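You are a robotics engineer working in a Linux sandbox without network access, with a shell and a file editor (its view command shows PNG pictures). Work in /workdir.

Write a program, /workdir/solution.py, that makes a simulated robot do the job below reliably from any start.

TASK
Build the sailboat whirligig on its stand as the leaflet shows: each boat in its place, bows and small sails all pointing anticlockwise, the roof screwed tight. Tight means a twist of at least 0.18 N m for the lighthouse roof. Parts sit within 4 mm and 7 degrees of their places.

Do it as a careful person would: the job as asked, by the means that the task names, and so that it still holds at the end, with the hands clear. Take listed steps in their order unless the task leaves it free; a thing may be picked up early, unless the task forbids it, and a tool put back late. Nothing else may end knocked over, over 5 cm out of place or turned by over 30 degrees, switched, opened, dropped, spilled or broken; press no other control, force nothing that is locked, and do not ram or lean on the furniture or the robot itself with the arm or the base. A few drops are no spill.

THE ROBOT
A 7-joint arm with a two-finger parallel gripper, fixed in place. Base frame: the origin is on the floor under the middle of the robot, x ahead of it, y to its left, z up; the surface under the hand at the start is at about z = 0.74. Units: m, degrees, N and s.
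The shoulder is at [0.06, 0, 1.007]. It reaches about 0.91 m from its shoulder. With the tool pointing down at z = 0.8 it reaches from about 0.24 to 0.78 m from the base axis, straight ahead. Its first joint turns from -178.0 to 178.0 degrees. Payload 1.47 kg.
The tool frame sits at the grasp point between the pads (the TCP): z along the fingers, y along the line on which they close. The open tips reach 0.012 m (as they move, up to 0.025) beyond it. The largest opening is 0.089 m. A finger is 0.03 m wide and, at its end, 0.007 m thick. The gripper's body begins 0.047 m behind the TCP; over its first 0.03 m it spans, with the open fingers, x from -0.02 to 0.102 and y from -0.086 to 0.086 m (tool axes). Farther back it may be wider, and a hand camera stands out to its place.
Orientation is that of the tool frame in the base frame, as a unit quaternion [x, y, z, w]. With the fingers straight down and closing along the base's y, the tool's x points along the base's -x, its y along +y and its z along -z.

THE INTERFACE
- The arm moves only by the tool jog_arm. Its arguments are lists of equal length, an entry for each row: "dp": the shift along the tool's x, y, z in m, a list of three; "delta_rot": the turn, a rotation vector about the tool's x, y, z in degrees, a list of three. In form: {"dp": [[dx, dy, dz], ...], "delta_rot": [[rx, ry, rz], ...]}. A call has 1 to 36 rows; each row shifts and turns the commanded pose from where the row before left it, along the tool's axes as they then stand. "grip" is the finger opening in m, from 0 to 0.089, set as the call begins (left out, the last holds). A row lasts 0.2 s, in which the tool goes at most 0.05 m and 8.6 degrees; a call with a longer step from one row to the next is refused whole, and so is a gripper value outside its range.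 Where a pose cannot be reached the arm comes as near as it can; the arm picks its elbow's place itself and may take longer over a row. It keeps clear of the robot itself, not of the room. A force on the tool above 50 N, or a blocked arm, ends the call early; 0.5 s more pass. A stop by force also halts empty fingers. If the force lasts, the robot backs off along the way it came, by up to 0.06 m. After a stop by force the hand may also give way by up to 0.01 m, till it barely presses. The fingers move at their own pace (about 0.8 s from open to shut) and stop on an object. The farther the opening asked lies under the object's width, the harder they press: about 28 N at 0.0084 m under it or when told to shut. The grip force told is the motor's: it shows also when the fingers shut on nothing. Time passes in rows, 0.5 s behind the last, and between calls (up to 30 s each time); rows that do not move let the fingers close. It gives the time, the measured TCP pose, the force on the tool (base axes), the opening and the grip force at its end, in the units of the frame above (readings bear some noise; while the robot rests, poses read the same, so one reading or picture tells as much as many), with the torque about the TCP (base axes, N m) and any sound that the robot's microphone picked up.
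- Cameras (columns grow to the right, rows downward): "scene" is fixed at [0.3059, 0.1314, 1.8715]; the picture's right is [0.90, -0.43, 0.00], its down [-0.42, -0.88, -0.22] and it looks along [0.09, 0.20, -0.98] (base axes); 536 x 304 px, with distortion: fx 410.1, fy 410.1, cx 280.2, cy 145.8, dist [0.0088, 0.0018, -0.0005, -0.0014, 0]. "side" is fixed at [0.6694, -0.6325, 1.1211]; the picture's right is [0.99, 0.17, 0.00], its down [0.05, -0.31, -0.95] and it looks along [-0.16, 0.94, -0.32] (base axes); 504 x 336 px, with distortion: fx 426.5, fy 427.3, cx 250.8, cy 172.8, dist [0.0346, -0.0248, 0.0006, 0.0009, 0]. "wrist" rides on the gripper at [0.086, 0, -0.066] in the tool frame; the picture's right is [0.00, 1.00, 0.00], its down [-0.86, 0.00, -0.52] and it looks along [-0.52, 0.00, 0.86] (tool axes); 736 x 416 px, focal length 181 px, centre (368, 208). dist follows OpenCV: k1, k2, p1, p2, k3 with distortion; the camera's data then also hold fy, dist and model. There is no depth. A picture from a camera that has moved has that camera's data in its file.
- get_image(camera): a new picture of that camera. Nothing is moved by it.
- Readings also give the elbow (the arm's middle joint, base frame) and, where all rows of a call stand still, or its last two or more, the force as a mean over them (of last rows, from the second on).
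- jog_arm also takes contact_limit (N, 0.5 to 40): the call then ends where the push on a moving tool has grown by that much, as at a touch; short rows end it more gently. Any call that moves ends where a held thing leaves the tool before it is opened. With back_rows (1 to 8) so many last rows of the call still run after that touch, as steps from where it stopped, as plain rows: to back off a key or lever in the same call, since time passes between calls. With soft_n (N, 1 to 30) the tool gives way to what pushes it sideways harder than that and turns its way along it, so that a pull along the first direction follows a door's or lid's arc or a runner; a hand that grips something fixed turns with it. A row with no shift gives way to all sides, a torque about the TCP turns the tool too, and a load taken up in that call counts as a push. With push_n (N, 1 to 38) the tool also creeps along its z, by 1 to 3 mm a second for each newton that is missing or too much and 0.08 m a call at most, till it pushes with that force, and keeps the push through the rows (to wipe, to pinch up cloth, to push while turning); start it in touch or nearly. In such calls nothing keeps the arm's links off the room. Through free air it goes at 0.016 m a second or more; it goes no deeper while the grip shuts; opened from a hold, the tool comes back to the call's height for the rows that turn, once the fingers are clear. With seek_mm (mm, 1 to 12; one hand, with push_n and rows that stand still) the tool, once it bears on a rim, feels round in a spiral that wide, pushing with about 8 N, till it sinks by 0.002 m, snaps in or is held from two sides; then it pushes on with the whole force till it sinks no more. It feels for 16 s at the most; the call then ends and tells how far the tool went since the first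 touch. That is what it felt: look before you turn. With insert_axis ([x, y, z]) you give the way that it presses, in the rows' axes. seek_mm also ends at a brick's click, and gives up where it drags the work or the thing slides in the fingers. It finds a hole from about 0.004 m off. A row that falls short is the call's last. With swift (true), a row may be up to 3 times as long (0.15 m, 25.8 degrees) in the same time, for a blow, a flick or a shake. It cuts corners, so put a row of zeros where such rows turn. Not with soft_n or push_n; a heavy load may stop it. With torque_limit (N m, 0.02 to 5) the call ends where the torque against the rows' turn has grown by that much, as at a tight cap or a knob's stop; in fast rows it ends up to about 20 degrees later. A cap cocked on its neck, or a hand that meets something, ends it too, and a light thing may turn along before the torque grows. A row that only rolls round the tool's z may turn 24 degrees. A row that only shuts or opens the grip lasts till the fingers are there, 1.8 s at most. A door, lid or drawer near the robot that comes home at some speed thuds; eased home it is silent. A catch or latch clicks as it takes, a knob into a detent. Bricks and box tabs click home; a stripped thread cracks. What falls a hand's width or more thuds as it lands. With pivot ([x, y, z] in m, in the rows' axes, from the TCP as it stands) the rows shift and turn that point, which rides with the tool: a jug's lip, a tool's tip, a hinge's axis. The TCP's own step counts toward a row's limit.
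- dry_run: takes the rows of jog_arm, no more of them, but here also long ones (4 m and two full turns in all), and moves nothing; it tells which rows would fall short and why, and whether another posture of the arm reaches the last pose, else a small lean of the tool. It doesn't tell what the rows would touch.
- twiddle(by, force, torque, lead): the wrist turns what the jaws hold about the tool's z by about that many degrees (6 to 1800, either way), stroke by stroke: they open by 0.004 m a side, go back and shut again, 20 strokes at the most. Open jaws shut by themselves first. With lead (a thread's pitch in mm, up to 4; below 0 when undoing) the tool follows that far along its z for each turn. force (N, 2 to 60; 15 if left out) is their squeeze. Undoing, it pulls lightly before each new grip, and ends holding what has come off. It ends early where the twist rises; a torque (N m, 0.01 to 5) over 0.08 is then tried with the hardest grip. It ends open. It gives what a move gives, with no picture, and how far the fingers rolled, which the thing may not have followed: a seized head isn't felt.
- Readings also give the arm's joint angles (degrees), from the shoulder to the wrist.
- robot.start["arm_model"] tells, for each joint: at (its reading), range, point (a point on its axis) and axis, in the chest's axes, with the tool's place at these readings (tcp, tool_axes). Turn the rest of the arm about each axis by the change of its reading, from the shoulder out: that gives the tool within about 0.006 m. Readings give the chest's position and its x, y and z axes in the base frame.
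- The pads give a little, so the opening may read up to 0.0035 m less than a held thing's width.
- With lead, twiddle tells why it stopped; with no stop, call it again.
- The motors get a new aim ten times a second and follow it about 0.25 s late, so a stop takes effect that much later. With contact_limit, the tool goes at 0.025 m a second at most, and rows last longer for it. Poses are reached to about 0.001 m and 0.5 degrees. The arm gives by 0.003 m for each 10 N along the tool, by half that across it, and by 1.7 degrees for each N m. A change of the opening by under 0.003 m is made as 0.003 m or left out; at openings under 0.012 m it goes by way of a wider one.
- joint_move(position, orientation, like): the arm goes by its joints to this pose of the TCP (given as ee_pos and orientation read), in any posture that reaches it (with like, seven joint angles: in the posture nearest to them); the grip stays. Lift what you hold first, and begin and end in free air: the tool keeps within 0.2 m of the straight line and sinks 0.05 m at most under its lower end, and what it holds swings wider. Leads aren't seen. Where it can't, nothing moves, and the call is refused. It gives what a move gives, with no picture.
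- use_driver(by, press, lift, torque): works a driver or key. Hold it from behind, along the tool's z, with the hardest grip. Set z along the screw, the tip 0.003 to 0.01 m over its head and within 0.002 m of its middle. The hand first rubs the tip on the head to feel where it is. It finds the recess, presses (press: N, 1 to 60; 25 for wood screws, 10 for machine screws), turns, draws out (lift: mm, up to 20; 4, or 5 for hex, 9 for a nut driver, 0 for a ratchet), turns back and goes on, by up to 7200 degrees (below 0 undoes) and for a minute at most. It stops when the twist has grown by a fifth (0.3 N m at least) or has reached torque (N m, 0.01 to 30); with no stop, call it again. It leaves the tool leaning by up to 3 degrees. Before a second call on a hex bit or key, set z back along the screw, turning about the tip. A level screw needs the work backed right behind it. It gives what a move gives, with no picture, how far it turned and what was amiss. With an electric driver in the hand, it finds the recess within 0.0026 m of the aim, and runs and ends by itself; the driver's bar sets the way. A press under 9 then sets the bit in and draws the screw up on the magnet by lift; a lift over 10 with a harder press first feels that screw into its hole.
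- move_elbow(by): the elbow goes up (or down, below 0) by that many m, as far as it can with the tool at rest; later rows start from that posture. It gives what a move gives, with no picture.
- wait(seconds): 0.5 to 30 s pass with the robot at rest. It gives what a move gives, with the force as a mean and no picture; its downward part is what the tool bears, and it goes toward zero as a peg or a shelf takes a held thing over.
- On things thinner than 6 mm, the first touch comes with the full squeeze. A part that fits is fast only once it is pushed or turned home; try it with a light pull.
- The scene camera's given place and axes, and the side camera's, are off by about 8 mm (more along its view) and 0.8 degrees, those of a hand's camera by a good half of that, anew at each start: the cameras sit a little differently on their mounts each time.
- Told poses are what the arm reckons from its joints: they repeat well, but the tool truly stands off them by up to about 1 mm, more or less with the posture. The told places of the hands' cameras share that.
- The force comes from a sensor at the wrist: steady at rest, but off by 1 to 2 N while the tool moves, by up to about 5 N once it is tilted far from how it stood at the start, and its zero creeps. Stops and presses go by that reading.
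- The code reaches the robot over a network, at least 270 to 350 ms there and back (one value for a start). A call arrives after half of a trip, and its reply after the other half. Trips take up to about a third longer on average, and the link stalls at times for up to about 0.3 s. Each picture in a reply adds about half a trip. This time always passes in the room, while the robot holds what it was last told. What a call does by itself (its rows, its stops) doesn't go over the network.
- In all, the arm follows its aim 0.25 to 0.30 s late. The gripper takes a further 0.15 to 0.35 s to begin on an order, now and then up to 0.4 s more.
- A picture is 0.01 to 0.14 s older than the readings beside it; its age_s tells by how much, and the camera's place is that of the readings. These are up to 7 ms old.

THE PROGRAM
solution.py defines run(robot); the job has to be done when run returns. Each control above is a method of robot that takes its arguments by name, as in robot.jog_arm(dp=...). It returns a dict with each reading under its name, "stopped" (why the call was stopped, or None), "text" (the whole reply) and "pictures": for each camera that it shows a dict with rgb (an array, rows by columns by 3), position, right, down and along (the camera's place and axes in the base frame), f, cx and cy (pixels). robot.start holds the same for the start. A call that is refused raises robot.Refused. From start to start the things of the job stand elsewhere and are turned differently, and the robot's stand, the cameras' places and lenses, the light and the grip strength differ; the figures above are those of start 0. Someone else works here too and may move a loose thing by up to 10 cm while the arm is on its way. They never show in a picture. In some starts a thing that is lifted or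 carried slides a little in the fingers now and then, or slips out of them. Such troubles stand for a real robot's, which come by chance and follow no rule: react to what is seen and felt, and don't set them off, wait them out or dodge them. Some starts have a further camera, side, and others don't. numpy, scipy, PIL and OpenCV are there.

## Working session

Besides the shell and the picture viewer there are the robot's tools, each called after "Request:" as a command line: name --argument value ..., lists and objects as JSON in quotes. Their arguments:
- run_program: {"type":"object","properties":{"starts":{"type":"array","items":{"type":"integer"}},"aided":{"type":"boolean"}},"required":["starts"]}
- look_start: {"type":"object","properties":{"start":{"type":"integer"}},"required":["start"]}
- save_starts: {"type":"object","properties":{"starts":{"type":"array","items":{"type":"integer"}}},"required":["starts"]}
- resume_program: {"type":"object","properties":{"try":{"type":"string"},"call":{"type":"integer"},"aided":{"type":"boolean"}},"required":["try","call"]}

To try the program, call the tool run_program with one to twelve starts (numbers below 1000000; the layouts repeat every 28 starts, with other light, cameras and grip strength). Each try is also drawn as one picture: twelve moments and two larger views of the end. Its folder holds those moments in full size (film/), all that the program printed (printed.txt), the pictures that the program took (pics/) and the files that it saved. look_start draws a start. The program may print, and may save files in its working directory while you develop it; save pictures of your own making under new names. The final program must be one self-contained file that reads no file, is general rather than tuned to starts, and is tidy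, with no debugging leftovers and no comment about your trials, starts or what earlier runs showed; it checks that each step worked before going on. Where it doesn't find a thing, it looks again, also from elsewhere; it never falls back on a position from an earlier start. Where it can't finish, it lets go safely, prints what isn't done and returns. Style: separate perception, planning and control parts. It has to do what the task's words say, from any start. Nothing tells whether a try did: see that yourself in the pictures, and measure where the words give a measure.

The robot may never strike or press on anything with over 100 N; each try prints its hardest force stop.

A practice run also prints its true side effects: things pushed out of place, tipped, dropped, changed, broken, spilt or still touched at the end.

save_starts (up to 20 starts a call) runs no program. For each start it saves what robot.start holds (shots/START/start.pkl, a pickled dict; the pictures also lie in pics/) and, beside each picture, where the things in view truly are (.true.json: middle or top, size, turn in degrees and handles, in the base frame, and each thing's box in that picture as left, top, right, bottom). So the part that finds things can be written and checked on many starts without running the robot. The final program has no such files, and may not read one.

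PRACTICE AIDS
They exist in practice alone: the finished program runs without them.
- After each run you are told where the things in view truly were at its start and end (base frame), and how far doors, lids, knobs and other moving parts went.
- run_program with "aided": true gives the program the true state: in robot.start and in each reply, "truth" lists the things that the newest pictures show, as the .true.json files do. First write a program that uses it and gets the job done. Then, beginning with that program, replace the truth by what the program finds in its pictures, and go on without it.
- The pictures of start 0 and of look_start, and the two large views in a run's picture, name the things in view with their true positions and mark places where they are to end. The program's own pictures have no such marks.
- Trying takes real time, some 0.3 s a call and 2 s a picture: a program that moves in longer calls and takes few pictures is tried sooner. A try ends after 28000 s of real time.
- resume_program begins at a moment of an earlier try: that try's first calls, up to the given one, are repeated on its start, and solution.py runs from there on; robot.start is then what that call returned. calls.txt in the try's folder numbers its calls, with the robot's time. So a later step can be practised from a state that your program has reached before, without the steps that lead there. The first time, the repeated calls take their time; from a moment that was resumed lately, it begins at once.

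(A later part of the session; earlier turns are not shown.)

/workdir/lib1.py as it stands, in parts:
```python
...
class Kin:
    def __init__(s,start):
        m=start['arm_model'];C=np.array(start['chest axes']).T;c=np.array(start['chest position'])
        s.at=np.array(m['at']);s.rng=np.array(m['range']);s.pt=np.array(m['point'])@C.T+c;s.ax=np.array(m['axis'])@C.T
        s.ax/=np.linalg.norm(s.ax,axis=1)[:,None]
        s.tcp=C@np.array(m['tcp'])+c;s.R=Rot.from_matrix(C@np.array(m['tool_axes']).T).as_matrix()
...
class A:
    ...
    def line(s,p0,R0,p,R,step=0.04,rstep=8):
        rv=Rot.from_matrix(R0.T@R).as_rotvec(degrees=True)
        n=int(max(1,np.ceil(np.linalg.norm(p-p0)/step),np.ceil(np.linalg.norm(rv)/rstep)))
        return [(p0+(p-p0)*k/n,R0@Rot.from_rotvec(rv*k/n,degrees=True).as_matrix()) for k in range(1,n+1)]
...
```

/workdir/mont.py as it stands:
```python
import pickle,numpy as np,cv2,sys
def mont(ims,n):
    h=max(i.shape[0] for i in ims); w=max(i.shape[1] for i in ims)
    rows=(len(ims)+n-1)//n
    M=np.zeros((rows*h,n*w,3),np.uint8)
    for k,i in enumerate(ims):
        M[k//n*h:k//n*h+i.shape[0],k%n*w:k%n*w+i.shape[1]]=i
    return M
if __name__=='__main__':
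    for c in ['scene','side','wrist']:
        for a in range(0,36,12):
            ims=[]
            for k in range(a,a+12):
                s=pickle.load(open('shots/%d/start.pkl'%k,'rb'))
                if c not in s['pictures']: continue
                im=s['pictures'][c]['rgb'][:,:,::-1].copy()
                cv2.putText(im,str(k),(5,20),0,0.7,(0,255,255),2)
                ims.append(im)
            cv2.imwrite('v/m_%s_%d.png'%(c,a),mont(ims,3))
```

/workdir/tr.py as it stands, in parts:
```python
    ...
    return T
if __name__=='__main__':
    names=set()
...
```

Request:
run_program --starts '[9]' --aided true

```text
start 9: the program ran to its end; ended at 227 s after 83 calls; force stops 0; side effects: none; picture: runs/005_start9/film.png
truly, at the start (base frame, m): whirligig stand middle [0.315, 0.274, 0.834], turned -72.0 degrees; brass bearing disc middle [0.781, 0.378, 0.744], turned -143.0 degrees; teal cross arm middle [0.166, 0.585, 0.756], turned 45.0 degrees; white cross arm middle [0.289, 0.555, 0.756], turned 51.0 degrees; red boat hull middle [0.492, 0.392, 0.752], turned 44.0 degrees; wooden sail middle [0.045, 0.603, 0.81], turned -26.0 degrees; blue boat hull middle [0.469, 0.105, 0.752], turned -57.0 degrees; wooden sail middle [0.076, 0.666, 0.81], turned -26.0 degrees; orange boat hull middle [0.346, 0.485, 0.752], turned 36.0 degrees; wooden sail middle [0.107, 0.729, 0.81], turned -26.0 degrees; green boat hull middle [0.538, 0.217, 0.752], turned -47.0 degrees; wooden sail middle [0.138, 0.791, 0.81], turned -26.0 degrees; white tower piece middle [0.657, 0.137, 0.762], turned -10.0 degrees; black tower piece middle [0.606, 0.269, 0.757], turned -133.0 degrees; gallery disc middle [0.603, 0.396, 0.744], turned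 54.0 degrees; lantern bead middle [0.502, 0.499, 0.751], turned 70.0 degrees
truly, at the end (base frame, m): whirligig stand middle [0.315, 0.274, 0.834], turned -72.0 degrees; brass bearing disc middle [0.781, 0.378, 0.744], turned -143.0 degrees; teal cross arm middle [0.166, 0.585, 0.756], turned 45.0 degrees; white cross arm middle [0.289, 0.555, 0.756], turned 51.0 degrees; red boat hull middle [0.492, 0.392, 0.752], turned 44.0 degrees; wooden sail middle [0.045, 0.603, 0.81], turned -26.0 degrees; blue boat hull middle [0.469, 0.105, 0.752], turned -57.0 degrees; wooden sail middle [0.076, 0.666, 0.81], turned -26.0 degrees; orange boat hull middle [0.346, 0.485, 0.752], turned 36.0 degrees; wooden sail middle [0.107, 0.729, 0.81], turned -26.0 degrees; green boat hull middle [0.538, 0.217, 0.752], turned -47.0 degrees; wooden sail middle [0.138, 0.791, 0.81], turned -26.0 degrees; white tower piece middle [0.657, 0.137, 0.762], turned -10.0 degrees; black tower piece middle [0.606, 0.269, 0.757], turned -133.0 degrees; gallery disc middle [0.603, 0.396, 0.744], turned 54.0 degrees; lantern bead middle [0.502, 0.499, 0.751], turned 70.0 degrees
ol's z of: [160.0, -220.0]|stopped in row 10: the force on the tool changed by as much as was asked; the commanded pose now lies on the row's line, as far along as the tool got
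go [ 4.300e-01 -2.000e-04  7.647e-01] err [ 0.  -0.1  0. ] [-0.11 -0.    0.  ] None t 213.1 F [0.0, 0.1, 0.3] [-0.01, -0.02, 0.0] w 0.03 0.1 [-86, 48, 81, 144, -68, 53, 47] mean force: [0.15, -0.06, 0.4]|joints allow a turn about the tool's z of: [160.0, -220.0]
travel [0.43 0.   0.78] err [-0.2 -0.1  0.1] [-0.11  0.    0.11] None t 215.4 F [-0.1, 0.0, -0.1] [0.01, -0.01, -0.01] w 0.004 0.0 [-88, 47, 85, 144, -65, 54, 46] mean force: [0.07, -0.01, 0.02]|joints allow a turn about the tool's z of: [160.0, -220.0]
go [0.43  0.    0.745] err [-0.1  0.5 19.6] [0.   0.   0.11] stopped in row 10: the force on the tool changed by as much as was asked; the commanded pose now lies on the row's line, as far along as the tool got t 219.0 F [-0.2, 0.1, 0.8] [0.01, -0.01, 0.0] w 0.004 0.1 [-86, 48, 81, 144, -68, 52, 47] joints allow a turn about the tool's z of: [160.0, -220.0]|stopped in row 10: the force on the tool changed by as much as was asked; the commanded pose now lies on the row's line, as far along as the tool got
go [4.299e-01 5.000e-04 7.646e-01] err [ 0.1 -0.1  0. ] [-0.11 -0.    0.  ] None t 220.5 F [0.1, -0.2, 0.4] [0.04, 0.0, 0.0] w 0.004 0.1 [-86, 48, 81, 144, -68, 52, 47] mean force: [0.11, -0.01, 0.43]|joints allow a turn about the tool's z of: [160.0, -220.0]
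go [4.299e-01 5.000e-04 7.626e-01] err [ 0.1 -0.2  1.9] [0.   0.   0.11] None t 222.0 F [-2.4, 0.6, 5.7] [0.04, 0.02, 0.01] w 0.004 0.1 [-86, 48, 81, 144, -68, 52, 47] mean force: [-2.42, 0.58, 5.84]|joints allow a turn about the tool's z of: [160.0, -220.0]
go [4.299e-01 5.000e-04 7.626e-01] err [ 0.1 -0.2  1.9] [0.   0.   0.11] None t 223.6 F [-2.4, 0.7, 5.8] [0.02, 0.02, 0.01] w 0.004 0.0 [-86, 48, 81, 144, -68, 52, 47] mean force: [-2.35, 0.54, 5.82]|joints allow a turn about the tool's z of: [160.0, -220.0]
go [4.299e-01 5.000e-04 7.626e-01] err [ 0.1 -0.2  1.9] [0.   0.   0.11] None t 225.1 F [-2.4, 0.5, 6.0] [0.05, 0.03, 0.0] w 0.004 0.1 [-86, 48, 81, 144, -68, 52, 47] mean force: [-2.35, 0.52, 5.82]|joints allow a turn about the tool's z of: [160.0, -220.0]
go [4.299e-01 5.000e-04 8.126e-01] err [0.3 0.  0.1] [-0.11 -0.    0.  ] None t 226.8 F [-0.1, -0.2, 0.1] [0.04, -0.01, 0.0] w 0.004 0.0 [-93, 46, 92, 144, -59, 57, 43] mean force: [-0.29, 0.06, 0.59]|joints allow a turn about the tool's z of: [160.0, -230.0]
```

```bash
cd /workdir; ls runs/005_start9; sed -e 's/mean force.*//; s/joints allow.*//' runs/005_start9/printed.txt | cut -c1-220
```

```text
calls.txt
film
film.png
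log.pkl
pics
printed.txt
solution.py
go [0.1108 0.4063 1.1351] err [ 0.1 -0.5 -0.4] [0. 0. 0.] None t 1.6 F [0.2, 0.0, 0.0] [0.0, 0.04, 0.0] w 0.0888 0.0 [81, -12, 1, 102, 0, 90, -97] 
jm [27. -7.  0. 99.  0. 87. -3.] [0.45 0.2  1.12] err [ 0.4 -0.9 -0.2] [-0.17  0.19 -0.2 ] None t 4.6 F [0.2, -0.2, -0.2] [0.02, 0.04, 0.0] w 0.0888 0.0 [29, -7, -2, 99, 0, 88, -2] 
go [0.45 0.2  1.12] err [ 0.3  0.  -0.3] [-0.17  0.19 -0.09] None t 6.1 F [0.1, -0.2, -0.2] [0.02, 0.03, 0.01] w 0.0888 0.1 [29, -7, -2, 99, 0, 88, -2] 
go [0.45 0.2  1.12] err [ 0.3  0.  -0.3] [-0.17  0.19 -0.09] None t 7.7 F [0.1, -0.2, -0.2] [0.03, 0.02, 0.01] w 0.0888 0.0 [29, -7, -2, 99, 0, 88, -2] 
travel [0.5427 0.2387 0.963 ] err [ 0.1 -0.7 -0.1] [-0.26 -0.01 -0.06] None t 13.4 F [0.2, 0.1, 0.1] [-0.02, 0.03, 0.0] w 0.0888 0.0 [29, 13, -3, 101, 0, 66, 149] 
travel [0.5561 0.238  0.963 ] err [ 0.7 -0.5  0.3] [ 0.02  0.26 -0.12] None t 17.3 F [0.0, -0.1, -0.2] [0.02, 0.0, 0.0] w 0.0888 0.1 [23, 16, 3, 98, -1, 67, 89] 
travel [0.5635 0.2493 0.963 ] err [ 0.5 -0.   0.3] [ 0.11 -0.   -0.01] None t 21.2 F [-0.1, 0.0, 0.1] [0.0, -0.01, 0.0] w 0.0888 0.0 [18, 18, 10, 95, -3, 67, 31] 
travel [0.5573 0.2613 0.963 ] err [ 0.2 -0.3 -0. ] [0.1  0.05 0.1 ] None t 25.1 F [0.3, 0.4, -0.2] [-0.06, 0.05, 0.0] w 0.0888 0.0 [13, 19, 17, 95, -6, 68, -26] 
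travel [0.5439 0.262  0.963 ] err [ 0.3  0.2 -0.5] [0.06 0.1  0.04] None t 29.0 F [0.2, -0.1, -0.3] [0.01, 0.03, 0.0] w 0.0888 0.1 [7, 17, 25, 98, -8, 67, -83] 
travel [0.5365 0.2507 0.963 ] err [ 0.9  0.4 -0.2] [ 0.23 -0.12 -0.01] None t 32.9 F [-0.1, -0.1, -0.2] [0.0, -0.01, 0.0] w 0.0888 0.0 [-1, 16, 32, 101, -9, 66, -143] 
travel [0.4662 0.1414 0.807 ] err [-0.4  0.1 -0.1] [-0.16 -0.01 -0.1 ] None t 43.5 F [0.2, 0.1, -0.3] [-0.02, 0.04, 0.0] w 0.0888 0.1 [-1, 9, 20, 137, -5, 35, 109] 
travel [0.4326 0.1022 0.807 ] err [ 0.9  0.1 -0.4] [ 0.23  0.01 -0.27] None t 48.2 F [0.2, 0.3, 0.0] [-0.04, 0.03, 0.0] w 0.0888 0.0 [-8, 2, 23, 146, -1, 33, 12] 
travel [0.4718 0.0686 0.807 ] err [ 0.3  0.1 -0.4] [0.   0.   0.06] None t 53.0 F [0.1, 0.1, -0.1] [-0.02, 0.02, -0.01] w 0.0888 0.0 [-21, 7, 30, 139, -7, 35, -80] 
travel [0.6551 0.1735 0.828 ] err [ 0.7  0.  -0.4] [ 0.07  0.25 -0.17] None t 61.2 F [0.3, 0.0, 0.1] [0.01, 0.05, 0.0] w 0.0888 0.1 [2, 39, 18, 87, -14, 56, 112] 
travel [0.6589 0.1005 0.828 ] err [ 0.4 -0.  -0.5] [-0.16 -0.    0.08] None t 68.2 F [-0.1, 0.2, 0.0] [-0.03, -0.01, 0.0] w 0.0888 0.0 [-28, 47, 50, 90, -40, 62, -60] 
travel [0.5958 0.304  0.818 ] err [ 0.3  0.5 -0. ] [ 0.14  0.18 -0.13] None t 76.2 F [0.0, 0.0, -0.2] [0.0, 0.0, 0.01] w 0.0888 0.1 [9, 41, 27, 89, -21, 56, 116] 
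travel [0.6162 0.234  0.818 ] err [-0.1  0.2  0.5] [ 0.09 -0.07 -0.06] None t 83.1 F [-0.1, 0.0, -0.3] [0.0, -0.01, 0.0] w 0.0888 0.2 [-19, 51, 56, 91, -46, 64, -57] 
travel [0.5825 0.4378 0.802 ] err [-0.5  0.3  0.2] [-0.06 -0.1   0.14] None t 91.5 F [-0.1, 0.1, -0.1] [-0.03, -0.01, 0.0] w 0.0888 0.0 [24, 57, 29, 64, -26, 65, 116] 
travel [0.6235 0.3542 0.802 ] err [-0.5 -0.5  0.2] [ 0.35 -0.08  0.14] None t 98.4 F [0.0, 0.1, -0.2] [-0.01, 0.01, 0.0] w 0.0888 0.0 [1, 63, 55, 70, -51, 71, -61] 
travel [0.4731 0.5354 0.805 ] err [-1.  -0.6 -0.6] [-0.05 -0.1   0.45] None t 106.5 F [0.0, 0.2, -0.1] [-0.03, 0.0, 0.01] w 0.0888 0.2 [31, 58, 37, 66, -34, 67, 119] 
travel [0.5309 0.4626 0.805 ] err [-0.4 -0.4  0.5] [-0.2  -0.16  0.35] None t 113.5 F [0.0, 0.1, -0.1] [-0.01, 0.01, 0.01] w 0.0888 0.0 [10, 65, 60, 71, -56, 74, -59] 
travel [0.3131 0.2802 0.956 ] err [ 0.  -1.2 -0. ] [-0.16 -0.02  0.19] None t 121.8 F [0.2, 0.0, 0.3] [0.01, 0.03, 0.01] w 0.0888 0.0 [-14, -31, 54, 135, 27, 67, 98] 
travel [0.3088 0.2721 0.956 ] err [ 0.5 -1.6  0.4] [ 0.13 -0.1   0.19] None t 126.5 F [0.2, 0.2, -0.2] [-0.02, 0.04, 0.0] w 0.0888 0.1 [6, -24, 37, 138, 16, 63, 16] 
travel [0.3169 0.2678 0.956 ] err [ 0.6 -1.3  0.1] [0.07 0.09 0.44] None t 131.3 F [0.1, 0.0, 0.1] [0.0, 0.03, 0.0] w 0.0888 0.1 [22, -20, 22, 137, 8, 62, -69] 
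travel [0.3212 0.2759 0.956 ] err [ 0.4 -1.3 -0.4] [-0.15  0.21  0.08] None t 136.1 F [0.1, 0.1, 0.0] [-0.02, 0.02, -0.01] w 0.0888 0.1 [35, -17, 10, 136, 3, 61, -154] 
travel [0.3688 0.2239 0.883 ] err [ 0.8 -1.1 -0.1] [ 0.11 -0.04  0.38] None t 146.2 F [0.0, 0.1, -0.2] [-0.01, 0.0, 0.0] w 0.0888 0.0 [-10, -14, 45, 142, 13, 48, 68] 
travel [0.1301 0.5915 0.883 ] err [-1.  -2.3 -0.1] [-0.01 -0.11  0.06] None t 152.2 F [0.1, 0.0, 0.0] [0.0, 0.01, 0.0] w 0.0888 0.1 [43, 41, 54, 91, -35, 66, 115] 
travel [0.1783 0.5506 0.883 ] err [-0.7 -2.4  0. ] [ 0.25 -0.04  0.22] None t 157.6 F [-0.1, 0.0, -0.1] [0.0, 0.0, 0.0] w 0.0888 0.0 [22, 50, 75, 99, -51, 72, -1] 
travel [0.052  0.5945 0.903 ] err [-0.6 -2.5  0.3] [0.06 0.1  0.27] None t 164.9 F [-0.1, 0.3, 0.0] [-0.04, -0.02, 0.0] w 0.0888 0.0 [55, 35, 47, 91, -27, 66, 166] 
travel [0.0585 0.6063 0.903 ] err [-0.6 -2.6 -0.3] [-0.    0.23  0.19] None t 168.9 F [-0.1, -0.2, 0.1] [0.03, -0.02, 0.0] w 0.0888 0.0 [50, 42, 55, 86, -36, 70, 109] 
travel [0.0385 0.5941 0.903 ] err [-0.5 -2.6 -0.5] [0.1  0.06 0.33] None t 177.4 F [0.1, 0.1, -0.1] [-0.01, 0.03, 0.0] w 0.0888 0.2 [40, 65, 87, 88, -65, 88, -115] 
travel [0.0315 0.6057 0.903 ] err [-0.8 -3.1  0.4] [-0.11 -0.23  0.42] None t 181.4 F [0.2, 0.0, 0.0] [0.0, 0.04, 0.01] w 0.0888 0.1 [44, 60, 80, 84, -59, 85, -58] 
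travel [0.43 0.   0.78] err [ 0.9 -1.2 -0.1] [ 0.11 -0.11  0.11] None t 191.6 F [0.2, 0.1, 0.0] [-0.02, 0.04, 0.0] w 0.0888 0.0 [-88, 50, 85, 144, -67, 56, 46] 
go [0.43  0.    0.745] err [ 1.2 -0.4  7.3] [ 0.23 -0.11  0.11] stopped in row 17: the force on the tool changed by as much as was asked; the commanded pose now lies on the row's line, as far along as the tool got t 196.
go [ 4.312e-01 -4.000e-04  7.523e-01] err [-0.2 -0.9 -0.2] [-0.11 -0.   -0.  ] None t 198.0 F [0.3, 0.0, 0.3] [0.0, 0.03, 0.0] w 0.0888 0.0 [-84, 50, 78, 143, -71, 53, 48] 
travel [0.43 0.   0.78] err [ 0.6 -0.6 -0.5] [-0.11  0.    0.11] None t 200.3 F [0.1, -0.1, 0.2] [0.01, 0.02, 0.01] w 0.056 0.0 [-88, 49, 85, 144, -66, 55, 46] 
go [0.43  0.    0.745] err [ 0.  -0.7 16.9] [0.   0.   0.11] stopped in row 12: the force on the tool changed by as much as was asked; the commanded pose now lies on the row's line, as far along as the tool got t 204.2 F
go [ 4.300e-01 -7.000e-04  7.619e-01] err [0. 0. 0.] [-0.11 -0.    0.  ] None t 205.7 F [0.1, -0.2, 0.6] [0.02, 0.02, 0.0] w 0.056 0.0 [-85, 49, 80, 144, -69, 53, 47] 
travel [0.43 0.   0.78] err [ 0.2 -0.5  0.2] [-0.11  0.    0.11] None t 208.0 F [-0.1, 0.0, 0.2] [0.0, -0.02, 0.01] w 0.03 0.1 [-88, 48, 85, 144, -65, 54, 46] 
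go [0.43  0.    0.745] err [ 0.  -0.2 19.7] [0.   0.   0.11] stopped in row 10: the force on the tool changed by as much as was asked; the commanded pose now lies on the row's line, as far along as the tool got t 211.5 F
go [ 4.300e-01 -2.000e-04  7.647e-01] err [ 0.  -0.1  0. ] [-0.11 -0.    0.  ] None t 213.1 F [0.0, 0.1, 0.3] [-0.01, -0.02, 0.0] w 0.03 0.1 [-86, 48, 81, 144, -68, 53, 47] 
travel [0.43 0.   0.78] err [-0.2 -0.1  0.1] [-0.11  0.    0.11] None t 215.4 F [-0.1, 0.0, -0.1] [0.01, -0.01, -0.01] w 0.004 0.0 [-88, 47, 85, 144, -65, 54, 46] 
go [0.43  0.    0.745] err [-0.1  0.5 19.6] [0.   0.   0.11] stopped in row 10: the force on the tool changed by as much as was asked; the commanded pose now lies on the row's line, as far along as the tool got t 219.0 F
go [4.299e-01 5.000e-04 7.646e-01] err [ 0.1 -0.1  0. ] [-0.11 -0.    0.  ] None t 220.5 F [0.1, -0.2, 0.4] [0.04, 0.0, 0.0] w 0.004 0.1 [-86, 48, 81, 144, -68, 52, 47] 
go [4.299e-01 5.000e-04 7.626e-01] err [ 0.1 -0.2  1.9] [0.   0.   0.11] None t 222.0 F [-2.4, 0.6, 5.7] [0.04, 0.02, 0.01] w 0.004 0.1 [-86, 48, 81, 144, -68, 52, 47] 
go [4.299e-01 5.000e-04 7.626e-01] err [ 0.1 -0.2  1.9] [0.   0.   0.11] None t 223.6 F [-2.4, 0.7, 5.8] [0.02, 0.02, 0.01] w 0.004 0.0 [-86, 48, 81, 144, -68, 52, 47] 
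go [4.299e-01 5.000e-04 7.626e-01] err [ 0.1 -0.2  1.9] [0.   0.   0.11] None t 225.1 F [-2.4, 0.5, 6.0] [0.05, 0.03, 0.0] w 0.004 0.1 [-86, 48, 81, 144, -68, 52, 47] 
go [4.299e-01 5.000e-04 8.126e-01] err [0.3 0.  0.1] [-0.11 -0.    0.  ] None t 226.8 F [-0.1, -0.2, 0.1] [0.04, -0.01, 0.0] w 0.004 0.0 [-93, 46, 92, 144, -59, 57, 43] 
```

```bash
cd /workdir; cat > show.py <<'EOF'
import pickle,cv2,sys,numpy as np
from mont import mont
def load(run): return pickle.load(open('runs/%s/log.pkl'%run,'rb'))
def sheet(L,idx,box=None,z=1,n=3,out='v/a.png'):
    ims=[]
    for i in idx:
        im=L[i]['rgb'][:,:,::-1]
        if box: im=im[box[1]:box[3],box[0]:box[2]]
        im=cv2.resize(im,None,fx=z,fy=z,interpolation=cv2.INTER_CUBIC)
        cv2.putText(im,'%d %s'%(i,L[i]['tag']),(5,20),0,0.6,(0,255,255),2);ims.append(im)
    cv2.imwrite(out,mont(ims,n))
EOF
python3 -c "
from show import *
L=load('005_start9');print([(i,p['tag']) for i,p in enumerate(L)])
sheet(L,range(6,18),(258,100,478,280),2,4)
sheet(L,[18,19,20,21,22,23,24,25,26,27],None,1,2,'v/b.png')
"
```

```text
[(0, 'cal'), (1, 'cal'), (2, 'cal'), (3, 'cal'), (4, 'cal'), (5, 'cal'), (6, 'blue'), (7, 'blue'), (8, 'blue'), (9, 'white'), (10, 'white'), (11, 'black'), (12, 'black'), (13, 'gallery'), (14, 'gallery'), (15, 'bead'), (16, 'bead'), (17, 'rodtop'), (18, 'rodtop'), (19, 'rodtop'), (20, 'rodtop'), (21, 'rodside'), (22, 'teal'), (23, 'teal'), (24, 'sail'), (25, 'sail'), (26, 'sail'), (27, 'sail'), (28, 'w0.089'), (29, 'w0.056'), (30, 'w0.03'), (31, 'w0.004')]
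```

View /workdir/v/a.png

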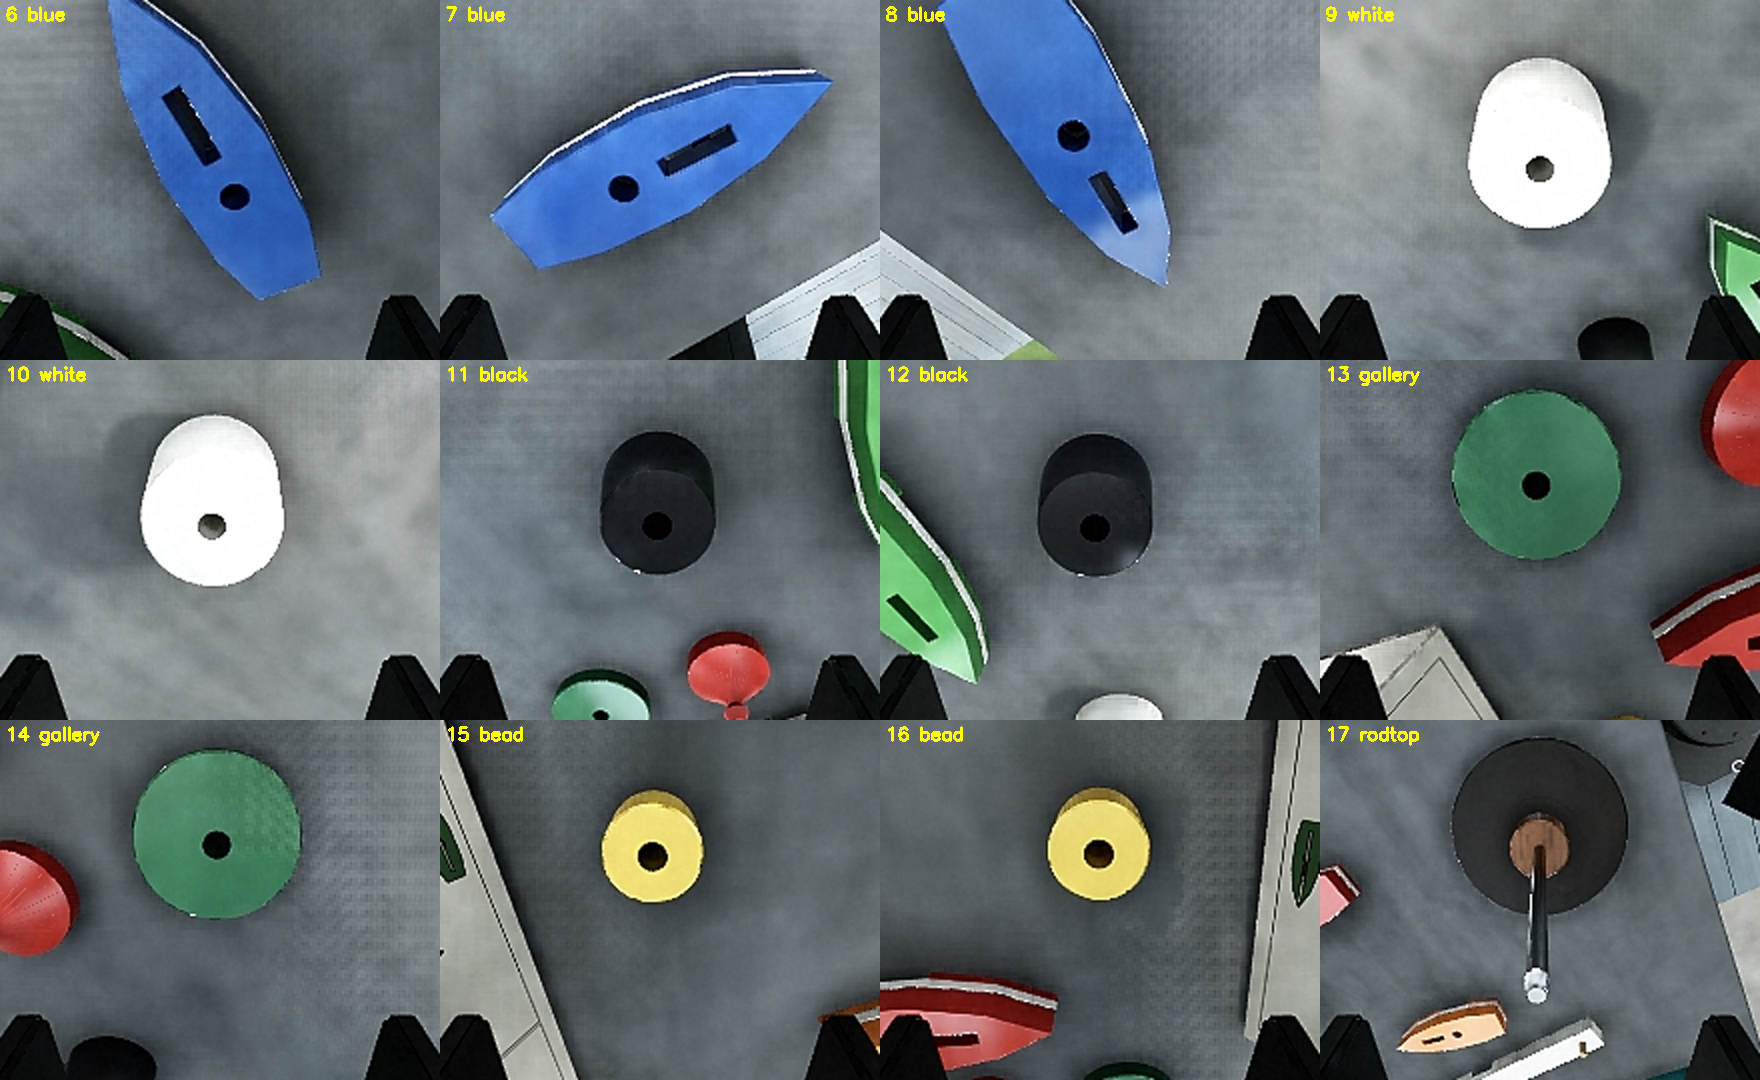

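View /workdir/v/b.png

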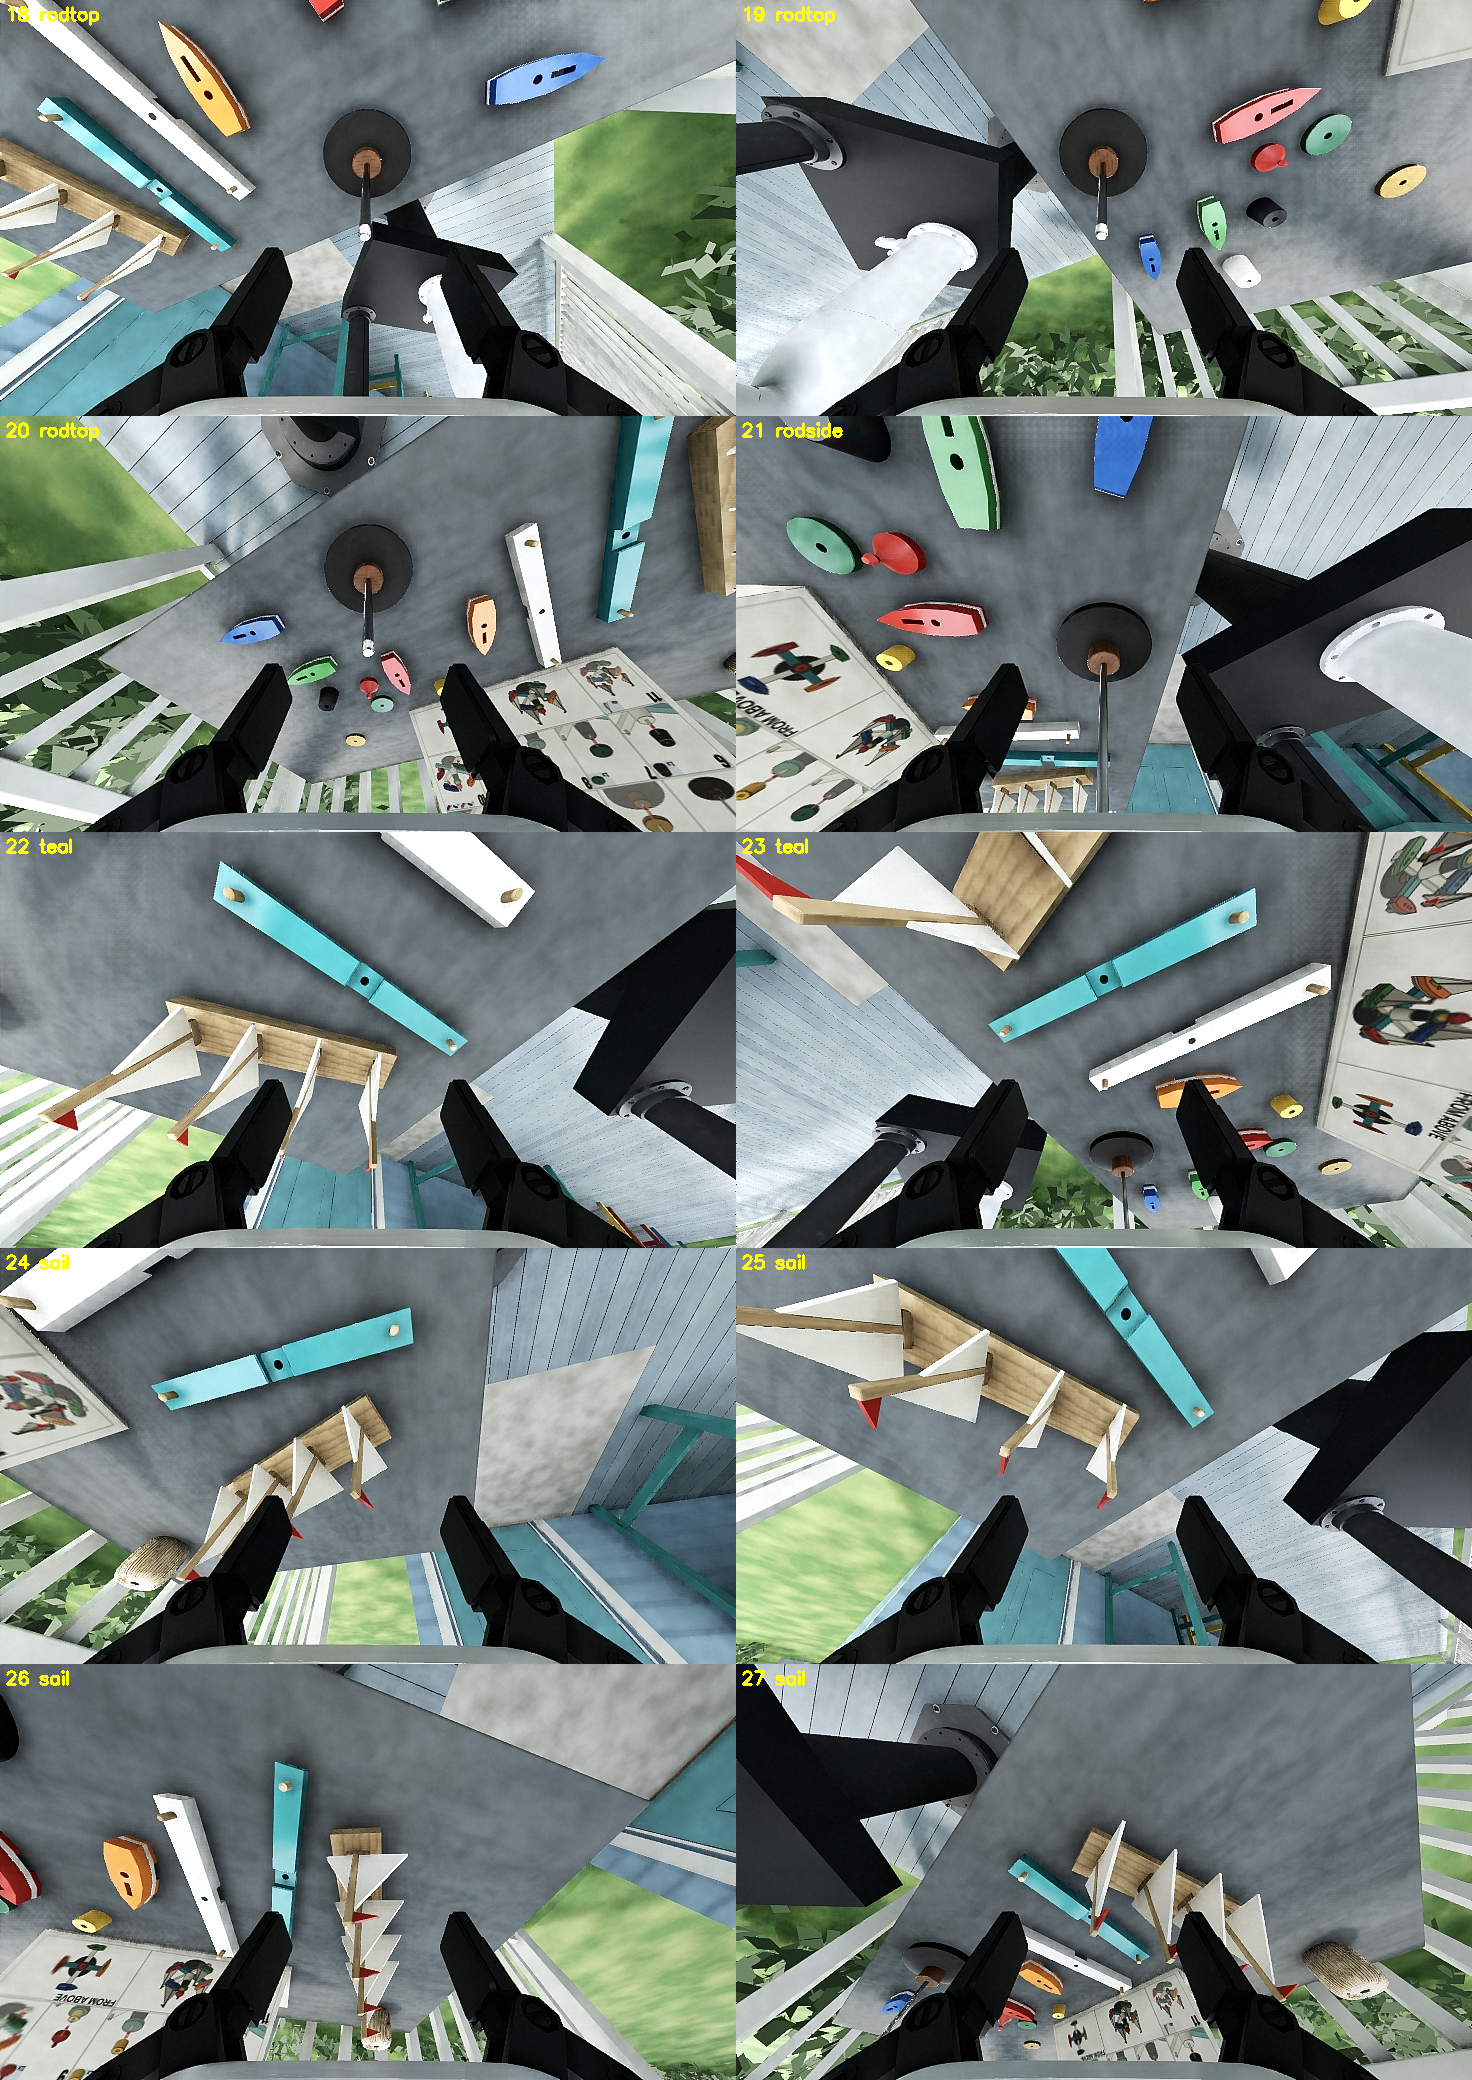

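```bash
cd /workdir; cat > cal0.py <<'EOF'
from show import *
from scipy.optimize import least_squares
from scipy.spatial.transform import Rotation as Rot
def campose(p,c):
    R=np.array([p['right'],p['down'],p['along']]).T
    return R@Rot.from_rotvec(c[:3]).as_matrix(),p['position']+R@c[3:]
def proj(p,c,X):
    R,o=campose(p,c);d=(np.atleast_2d(X)-o)@R
    return d[:,:2]/d[:,2:]*p['f']+[p['cx']-.5,p['cy']-.5]
def hit(p,c,uv,z):
    R,o=campose(p,c);d=R@np.r_[(np.array(uv)-[p['cx']-.5,p['cy']-.5])/p['f'],1];return o+d*(z-o[2])/d[2]
def rect(p,c,O,ex,ey,w,h,res=0.0002):
    xs=np.arange(-w,w,res);ys=-np.arange(-h,h,res);X=np.array(O)+xs[None,:,None]*np.array(ex)+ys[:,None,None]*np.array(ey)
    uv=proj(p,c,X.reshape(-1,3)).reshape(len(ys),len(xs),2).astype(np.float32)
    return cv2.remap(p['rgb'][:,:,::-1],uv[...,0],uv[...,1],cv2.INTER_CUBIC)
def grid(im,w,h,res=0.0002,step=0.01):
    im=im.copy();ov=im.copy()
    for x in np.arange(-round(w/step)*step,w,step):
        u=int(round((x+w)/res));cv2.line(ov,(u,0),(u,im.shape[0]),(255,0,255),1);cv2.putText(im,'%d'%round(x*1000),(u+2,12),0,0.4,(0,255,255),1)
    for y in np.arange(-round(h/step)*step,h,step):
        v=int(round((h-y)/res));cv2.line(ov,(0,v),(im.shape[1],v),(255,0,255),1);cv2.putText(im,'%d'%round(y*1000),(2,v-2),0,0.4,(0,255,255),1)
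    return cv2.addWeighted(im,0.7,ov,0.3,0)
if __name__=='__main__':
    L=load('005_start9')
    H=np.array([[0.657,0.137,0.785],[0.603,0.396,0.749],[0.502,0.499,0.762],[0.781,0.378,0.748],[0.289,0.555,0.758],[0.166,0.585,0.749]])
    c=np.zeros(6)
    for it in range(4):
        obs=[]
        for i,p in enumerate(L[:24]):
            for j,X in enumerate(H):
                R,o=campose(p,c);d=(X-o)
                if np.linalg.norm(d)>0.42 or (d@R)[2]<0.05 or -d[2]/np.linalg.norm(d)<0.6: continue
                w=0.012 if it<2 else 0.008
                g=rect(p,c,X,[1,0,0],[0,1,0],w,w,0.0004).astype(float).max(2)
                uv=proj(p,c,X)[0]
                if not(10<uv[0]<726 and 10<uv[1]<240): continue
                m=(g<(g.min()+np.median(g))/2).astype(np.uint8);n,lab,st,ce=cv2.connectedComponentsWithStats(m)
                ks=[k for k in range(1,n) if 200<st[k,4]<700 and np.linalg.norm(ce[k]-w/0.0004)<20]
                if not ks: continue
                k=ks[0];Y=X+[ce[k,0]*0.0004-w,w-ce[k,1]*0.0004,0];obs.append((i,j,proj(p,c,Y)[0],np.sqrt(st[k,4]/np.pi)*0.8))
        def f(x):
            return np.concatenate([proj(L[i],x[:6],np.r_[x[6+2*j:8+2*j],H[j,2]])[0]-uv for i,j,uv,_ in obs])
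        r=least_squares(f,np.r_[c,H[:,:2].ravel()],loss='soft_l1',f_scale=0.3,x_scale=0.001);c=r.x[:6];H[:,:2]=r.x[6:].reshape(-1,2)
        print(len(obs),np.degrees(c[:3]).round(2),(c[3:]*1000).round(2),np.median(np.abs(r.fun)),H.round(4).tolist())
    for o,e in zip(obs,r.fun.reshape(-1,2)): print(o[0],o[1],e.round(2),round(o[3],1),end='; ')
    np.save('c9.npy',c)
    a=np.radians(-57);ex=[np.cos(a),np.sin(a),0];ey=[-np.sin(a),np.cos(a),0]
    cv2.imwrite('v/a.png',mont([grid(rect(L[i],c,[0.469,0.105,0.764],ex,ey,0.07,0.025,0.0001),0.07,0.025,0.0001) for i in (6,7,8)],1))
EOF
python3 cal0.py
```

```text
23 [ 0.12 -0.32  0.11] [1.75 1.09 7.75] 0.09294888084660613 [[0.6564, 0.1375, 0.785], [0.6028, 0.3962, 0.749], [0.5018, 0.4995, 0.762], [0.7802, 0.3777, 0.748], [0.2885, 0.555, 0.758], [0.1655, 0.5853, 0.749]]
26 [ 0.11 -0.31  0.1 ] [1.72 1.06 7.8 ] 0.10637806995134724 [[0.6564, 0.1376, 0.785], [0.6028, 0.3962, 0.749], [0.5018, 0.4995, 0.762], [0.7801, 0.3777, 0.748], [0.2884, 0.555, 0.758], [0.1655, 0.5853, 0.749]]
26 [ 0.12 -0.31  0.1 ] [1.73 1.11 7.82] 0.10926146383994251 [[0.6565, 0.1376, 0.785], [0.6027, 0.3962, 0.749], [0.5018, 0.4995, 0.762], [0.7801, 0.3777, 0.748], [0.2884, 0.555, 0.758], [0.1655, 0.5853, 0.749]]
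26 [ 0.12 -0.31  0.1 ] [1.73 1.08 7.79] 0.10117373936753893 [[0.6565, 0.1376, 0.785], [0.6028, 0.3962, 0.749], [0.5018, 0.4995, 0.762], [0.7801, 0.3777, 0.748], [0.2884, 0.555, 0.758], [0.1655, 0.5853, 0.749]]
0 0 [0.35 0.25] 7.4; 1 0 [-0.14 -0.14] 8.2; 1 1 [-0.05 -0.03] 7.8; 1 3 [-0.05 -0.07] 7.6; 2 0 [-0.09  0.05] 8.2; 2 1 [0.17 0.06] 8.5; 2 2 [ 0.01 -0.1 ] 7.3; 3 0 [-0.16 -0.01] 6.9; 3 1 [ 0.1  -0.03] 8.8; 4 1 [ 0.08 -0.05] 8.7; 4 3 [-0.05 -0.11] 7.5; 5 0 [ 0.27 -0.02] 7.0; 5 1 [0.12 0.11] 8.5; 5 2 [-0.19  0.3 ] 8.0; 9 0 [-0.13  0.03] 8.6; 10 0 [-0.17  0.93] 7.8; 13 1 [ 0.28 -0.33] 9.0; 14 1 [ 0.08 -0.1 ] 8.9; 15 2 [-0.    0.01] 8.8; 16 2 [-0.08 -0.2 ] 8.8; 18 4 [-0.2   0.03] 8.1; 19 1 [ 0.08 -0.57] 8.7; 20 4 [0.04 0.11] 8.0; 22 5 [0.04 0.15] 8.8; 23 4 [-0.14  0.2 ] 8.3; 23 5 [0.16 0.03] 8.9; 
```

View /workdir/v/a.png

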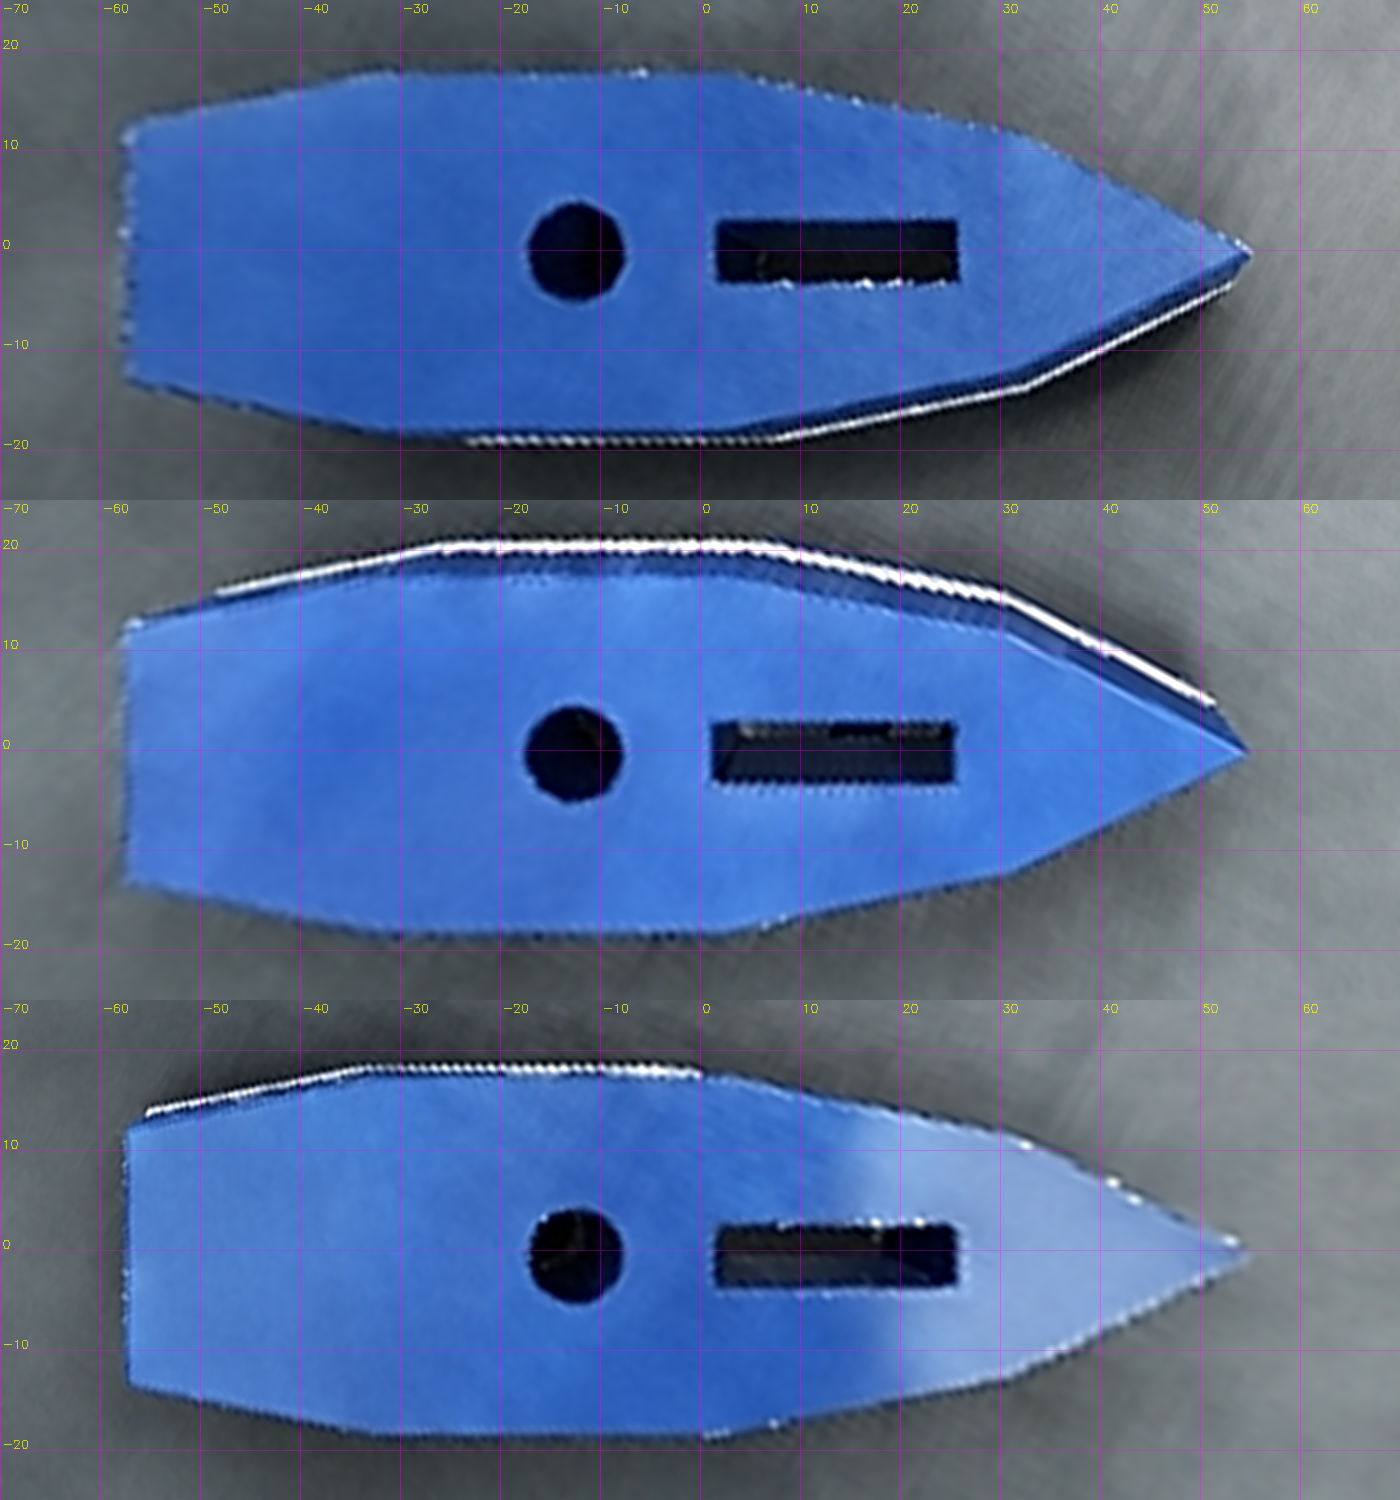

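```bash
cd /workdir; cat > m1.py <<'EOF'
from cal0 import *
L=load('005_start9');c=np.load('c9.npy')
def d(a): a=np.radians(a);return np.array([np.cos(a),np.sin(a),0])
ims=[grid(rect(L[i],c,[0.1655,0.5853,0.758],d(45),d(135),0.15,0.025,0.0002),0.15,0.025,0.0002) for i in (22,23,24)]
ims+=[grid(rect(L[i],c,[0.2884,0.555,0.758],d(51),d(141),0.15,0.025,0.0002),0.15,0.025,0.0002) for i in (23,26)]
cv2.imwrite('v/a.png',mont(ims,1))
ims=[]
for i,X,s in [(26,[0.045,0.603,0.74],-1),(22,[0.138,0.791,0.74],1),(25,[0.107,0.729,0.74],1)]:
    O=np.array(X)+[0,0,0.07]+d(64)*0.0025*s
    ims.append(grid(rect(L[i],c,O,d(-26),[0,0,1],0.06,0.075,0.0002),0.06,0.075,0.0002))
cv2.imwrite('v/b.png',mont(ims,3))
EOF
python3 m1.py
```

```text
(no output)
```

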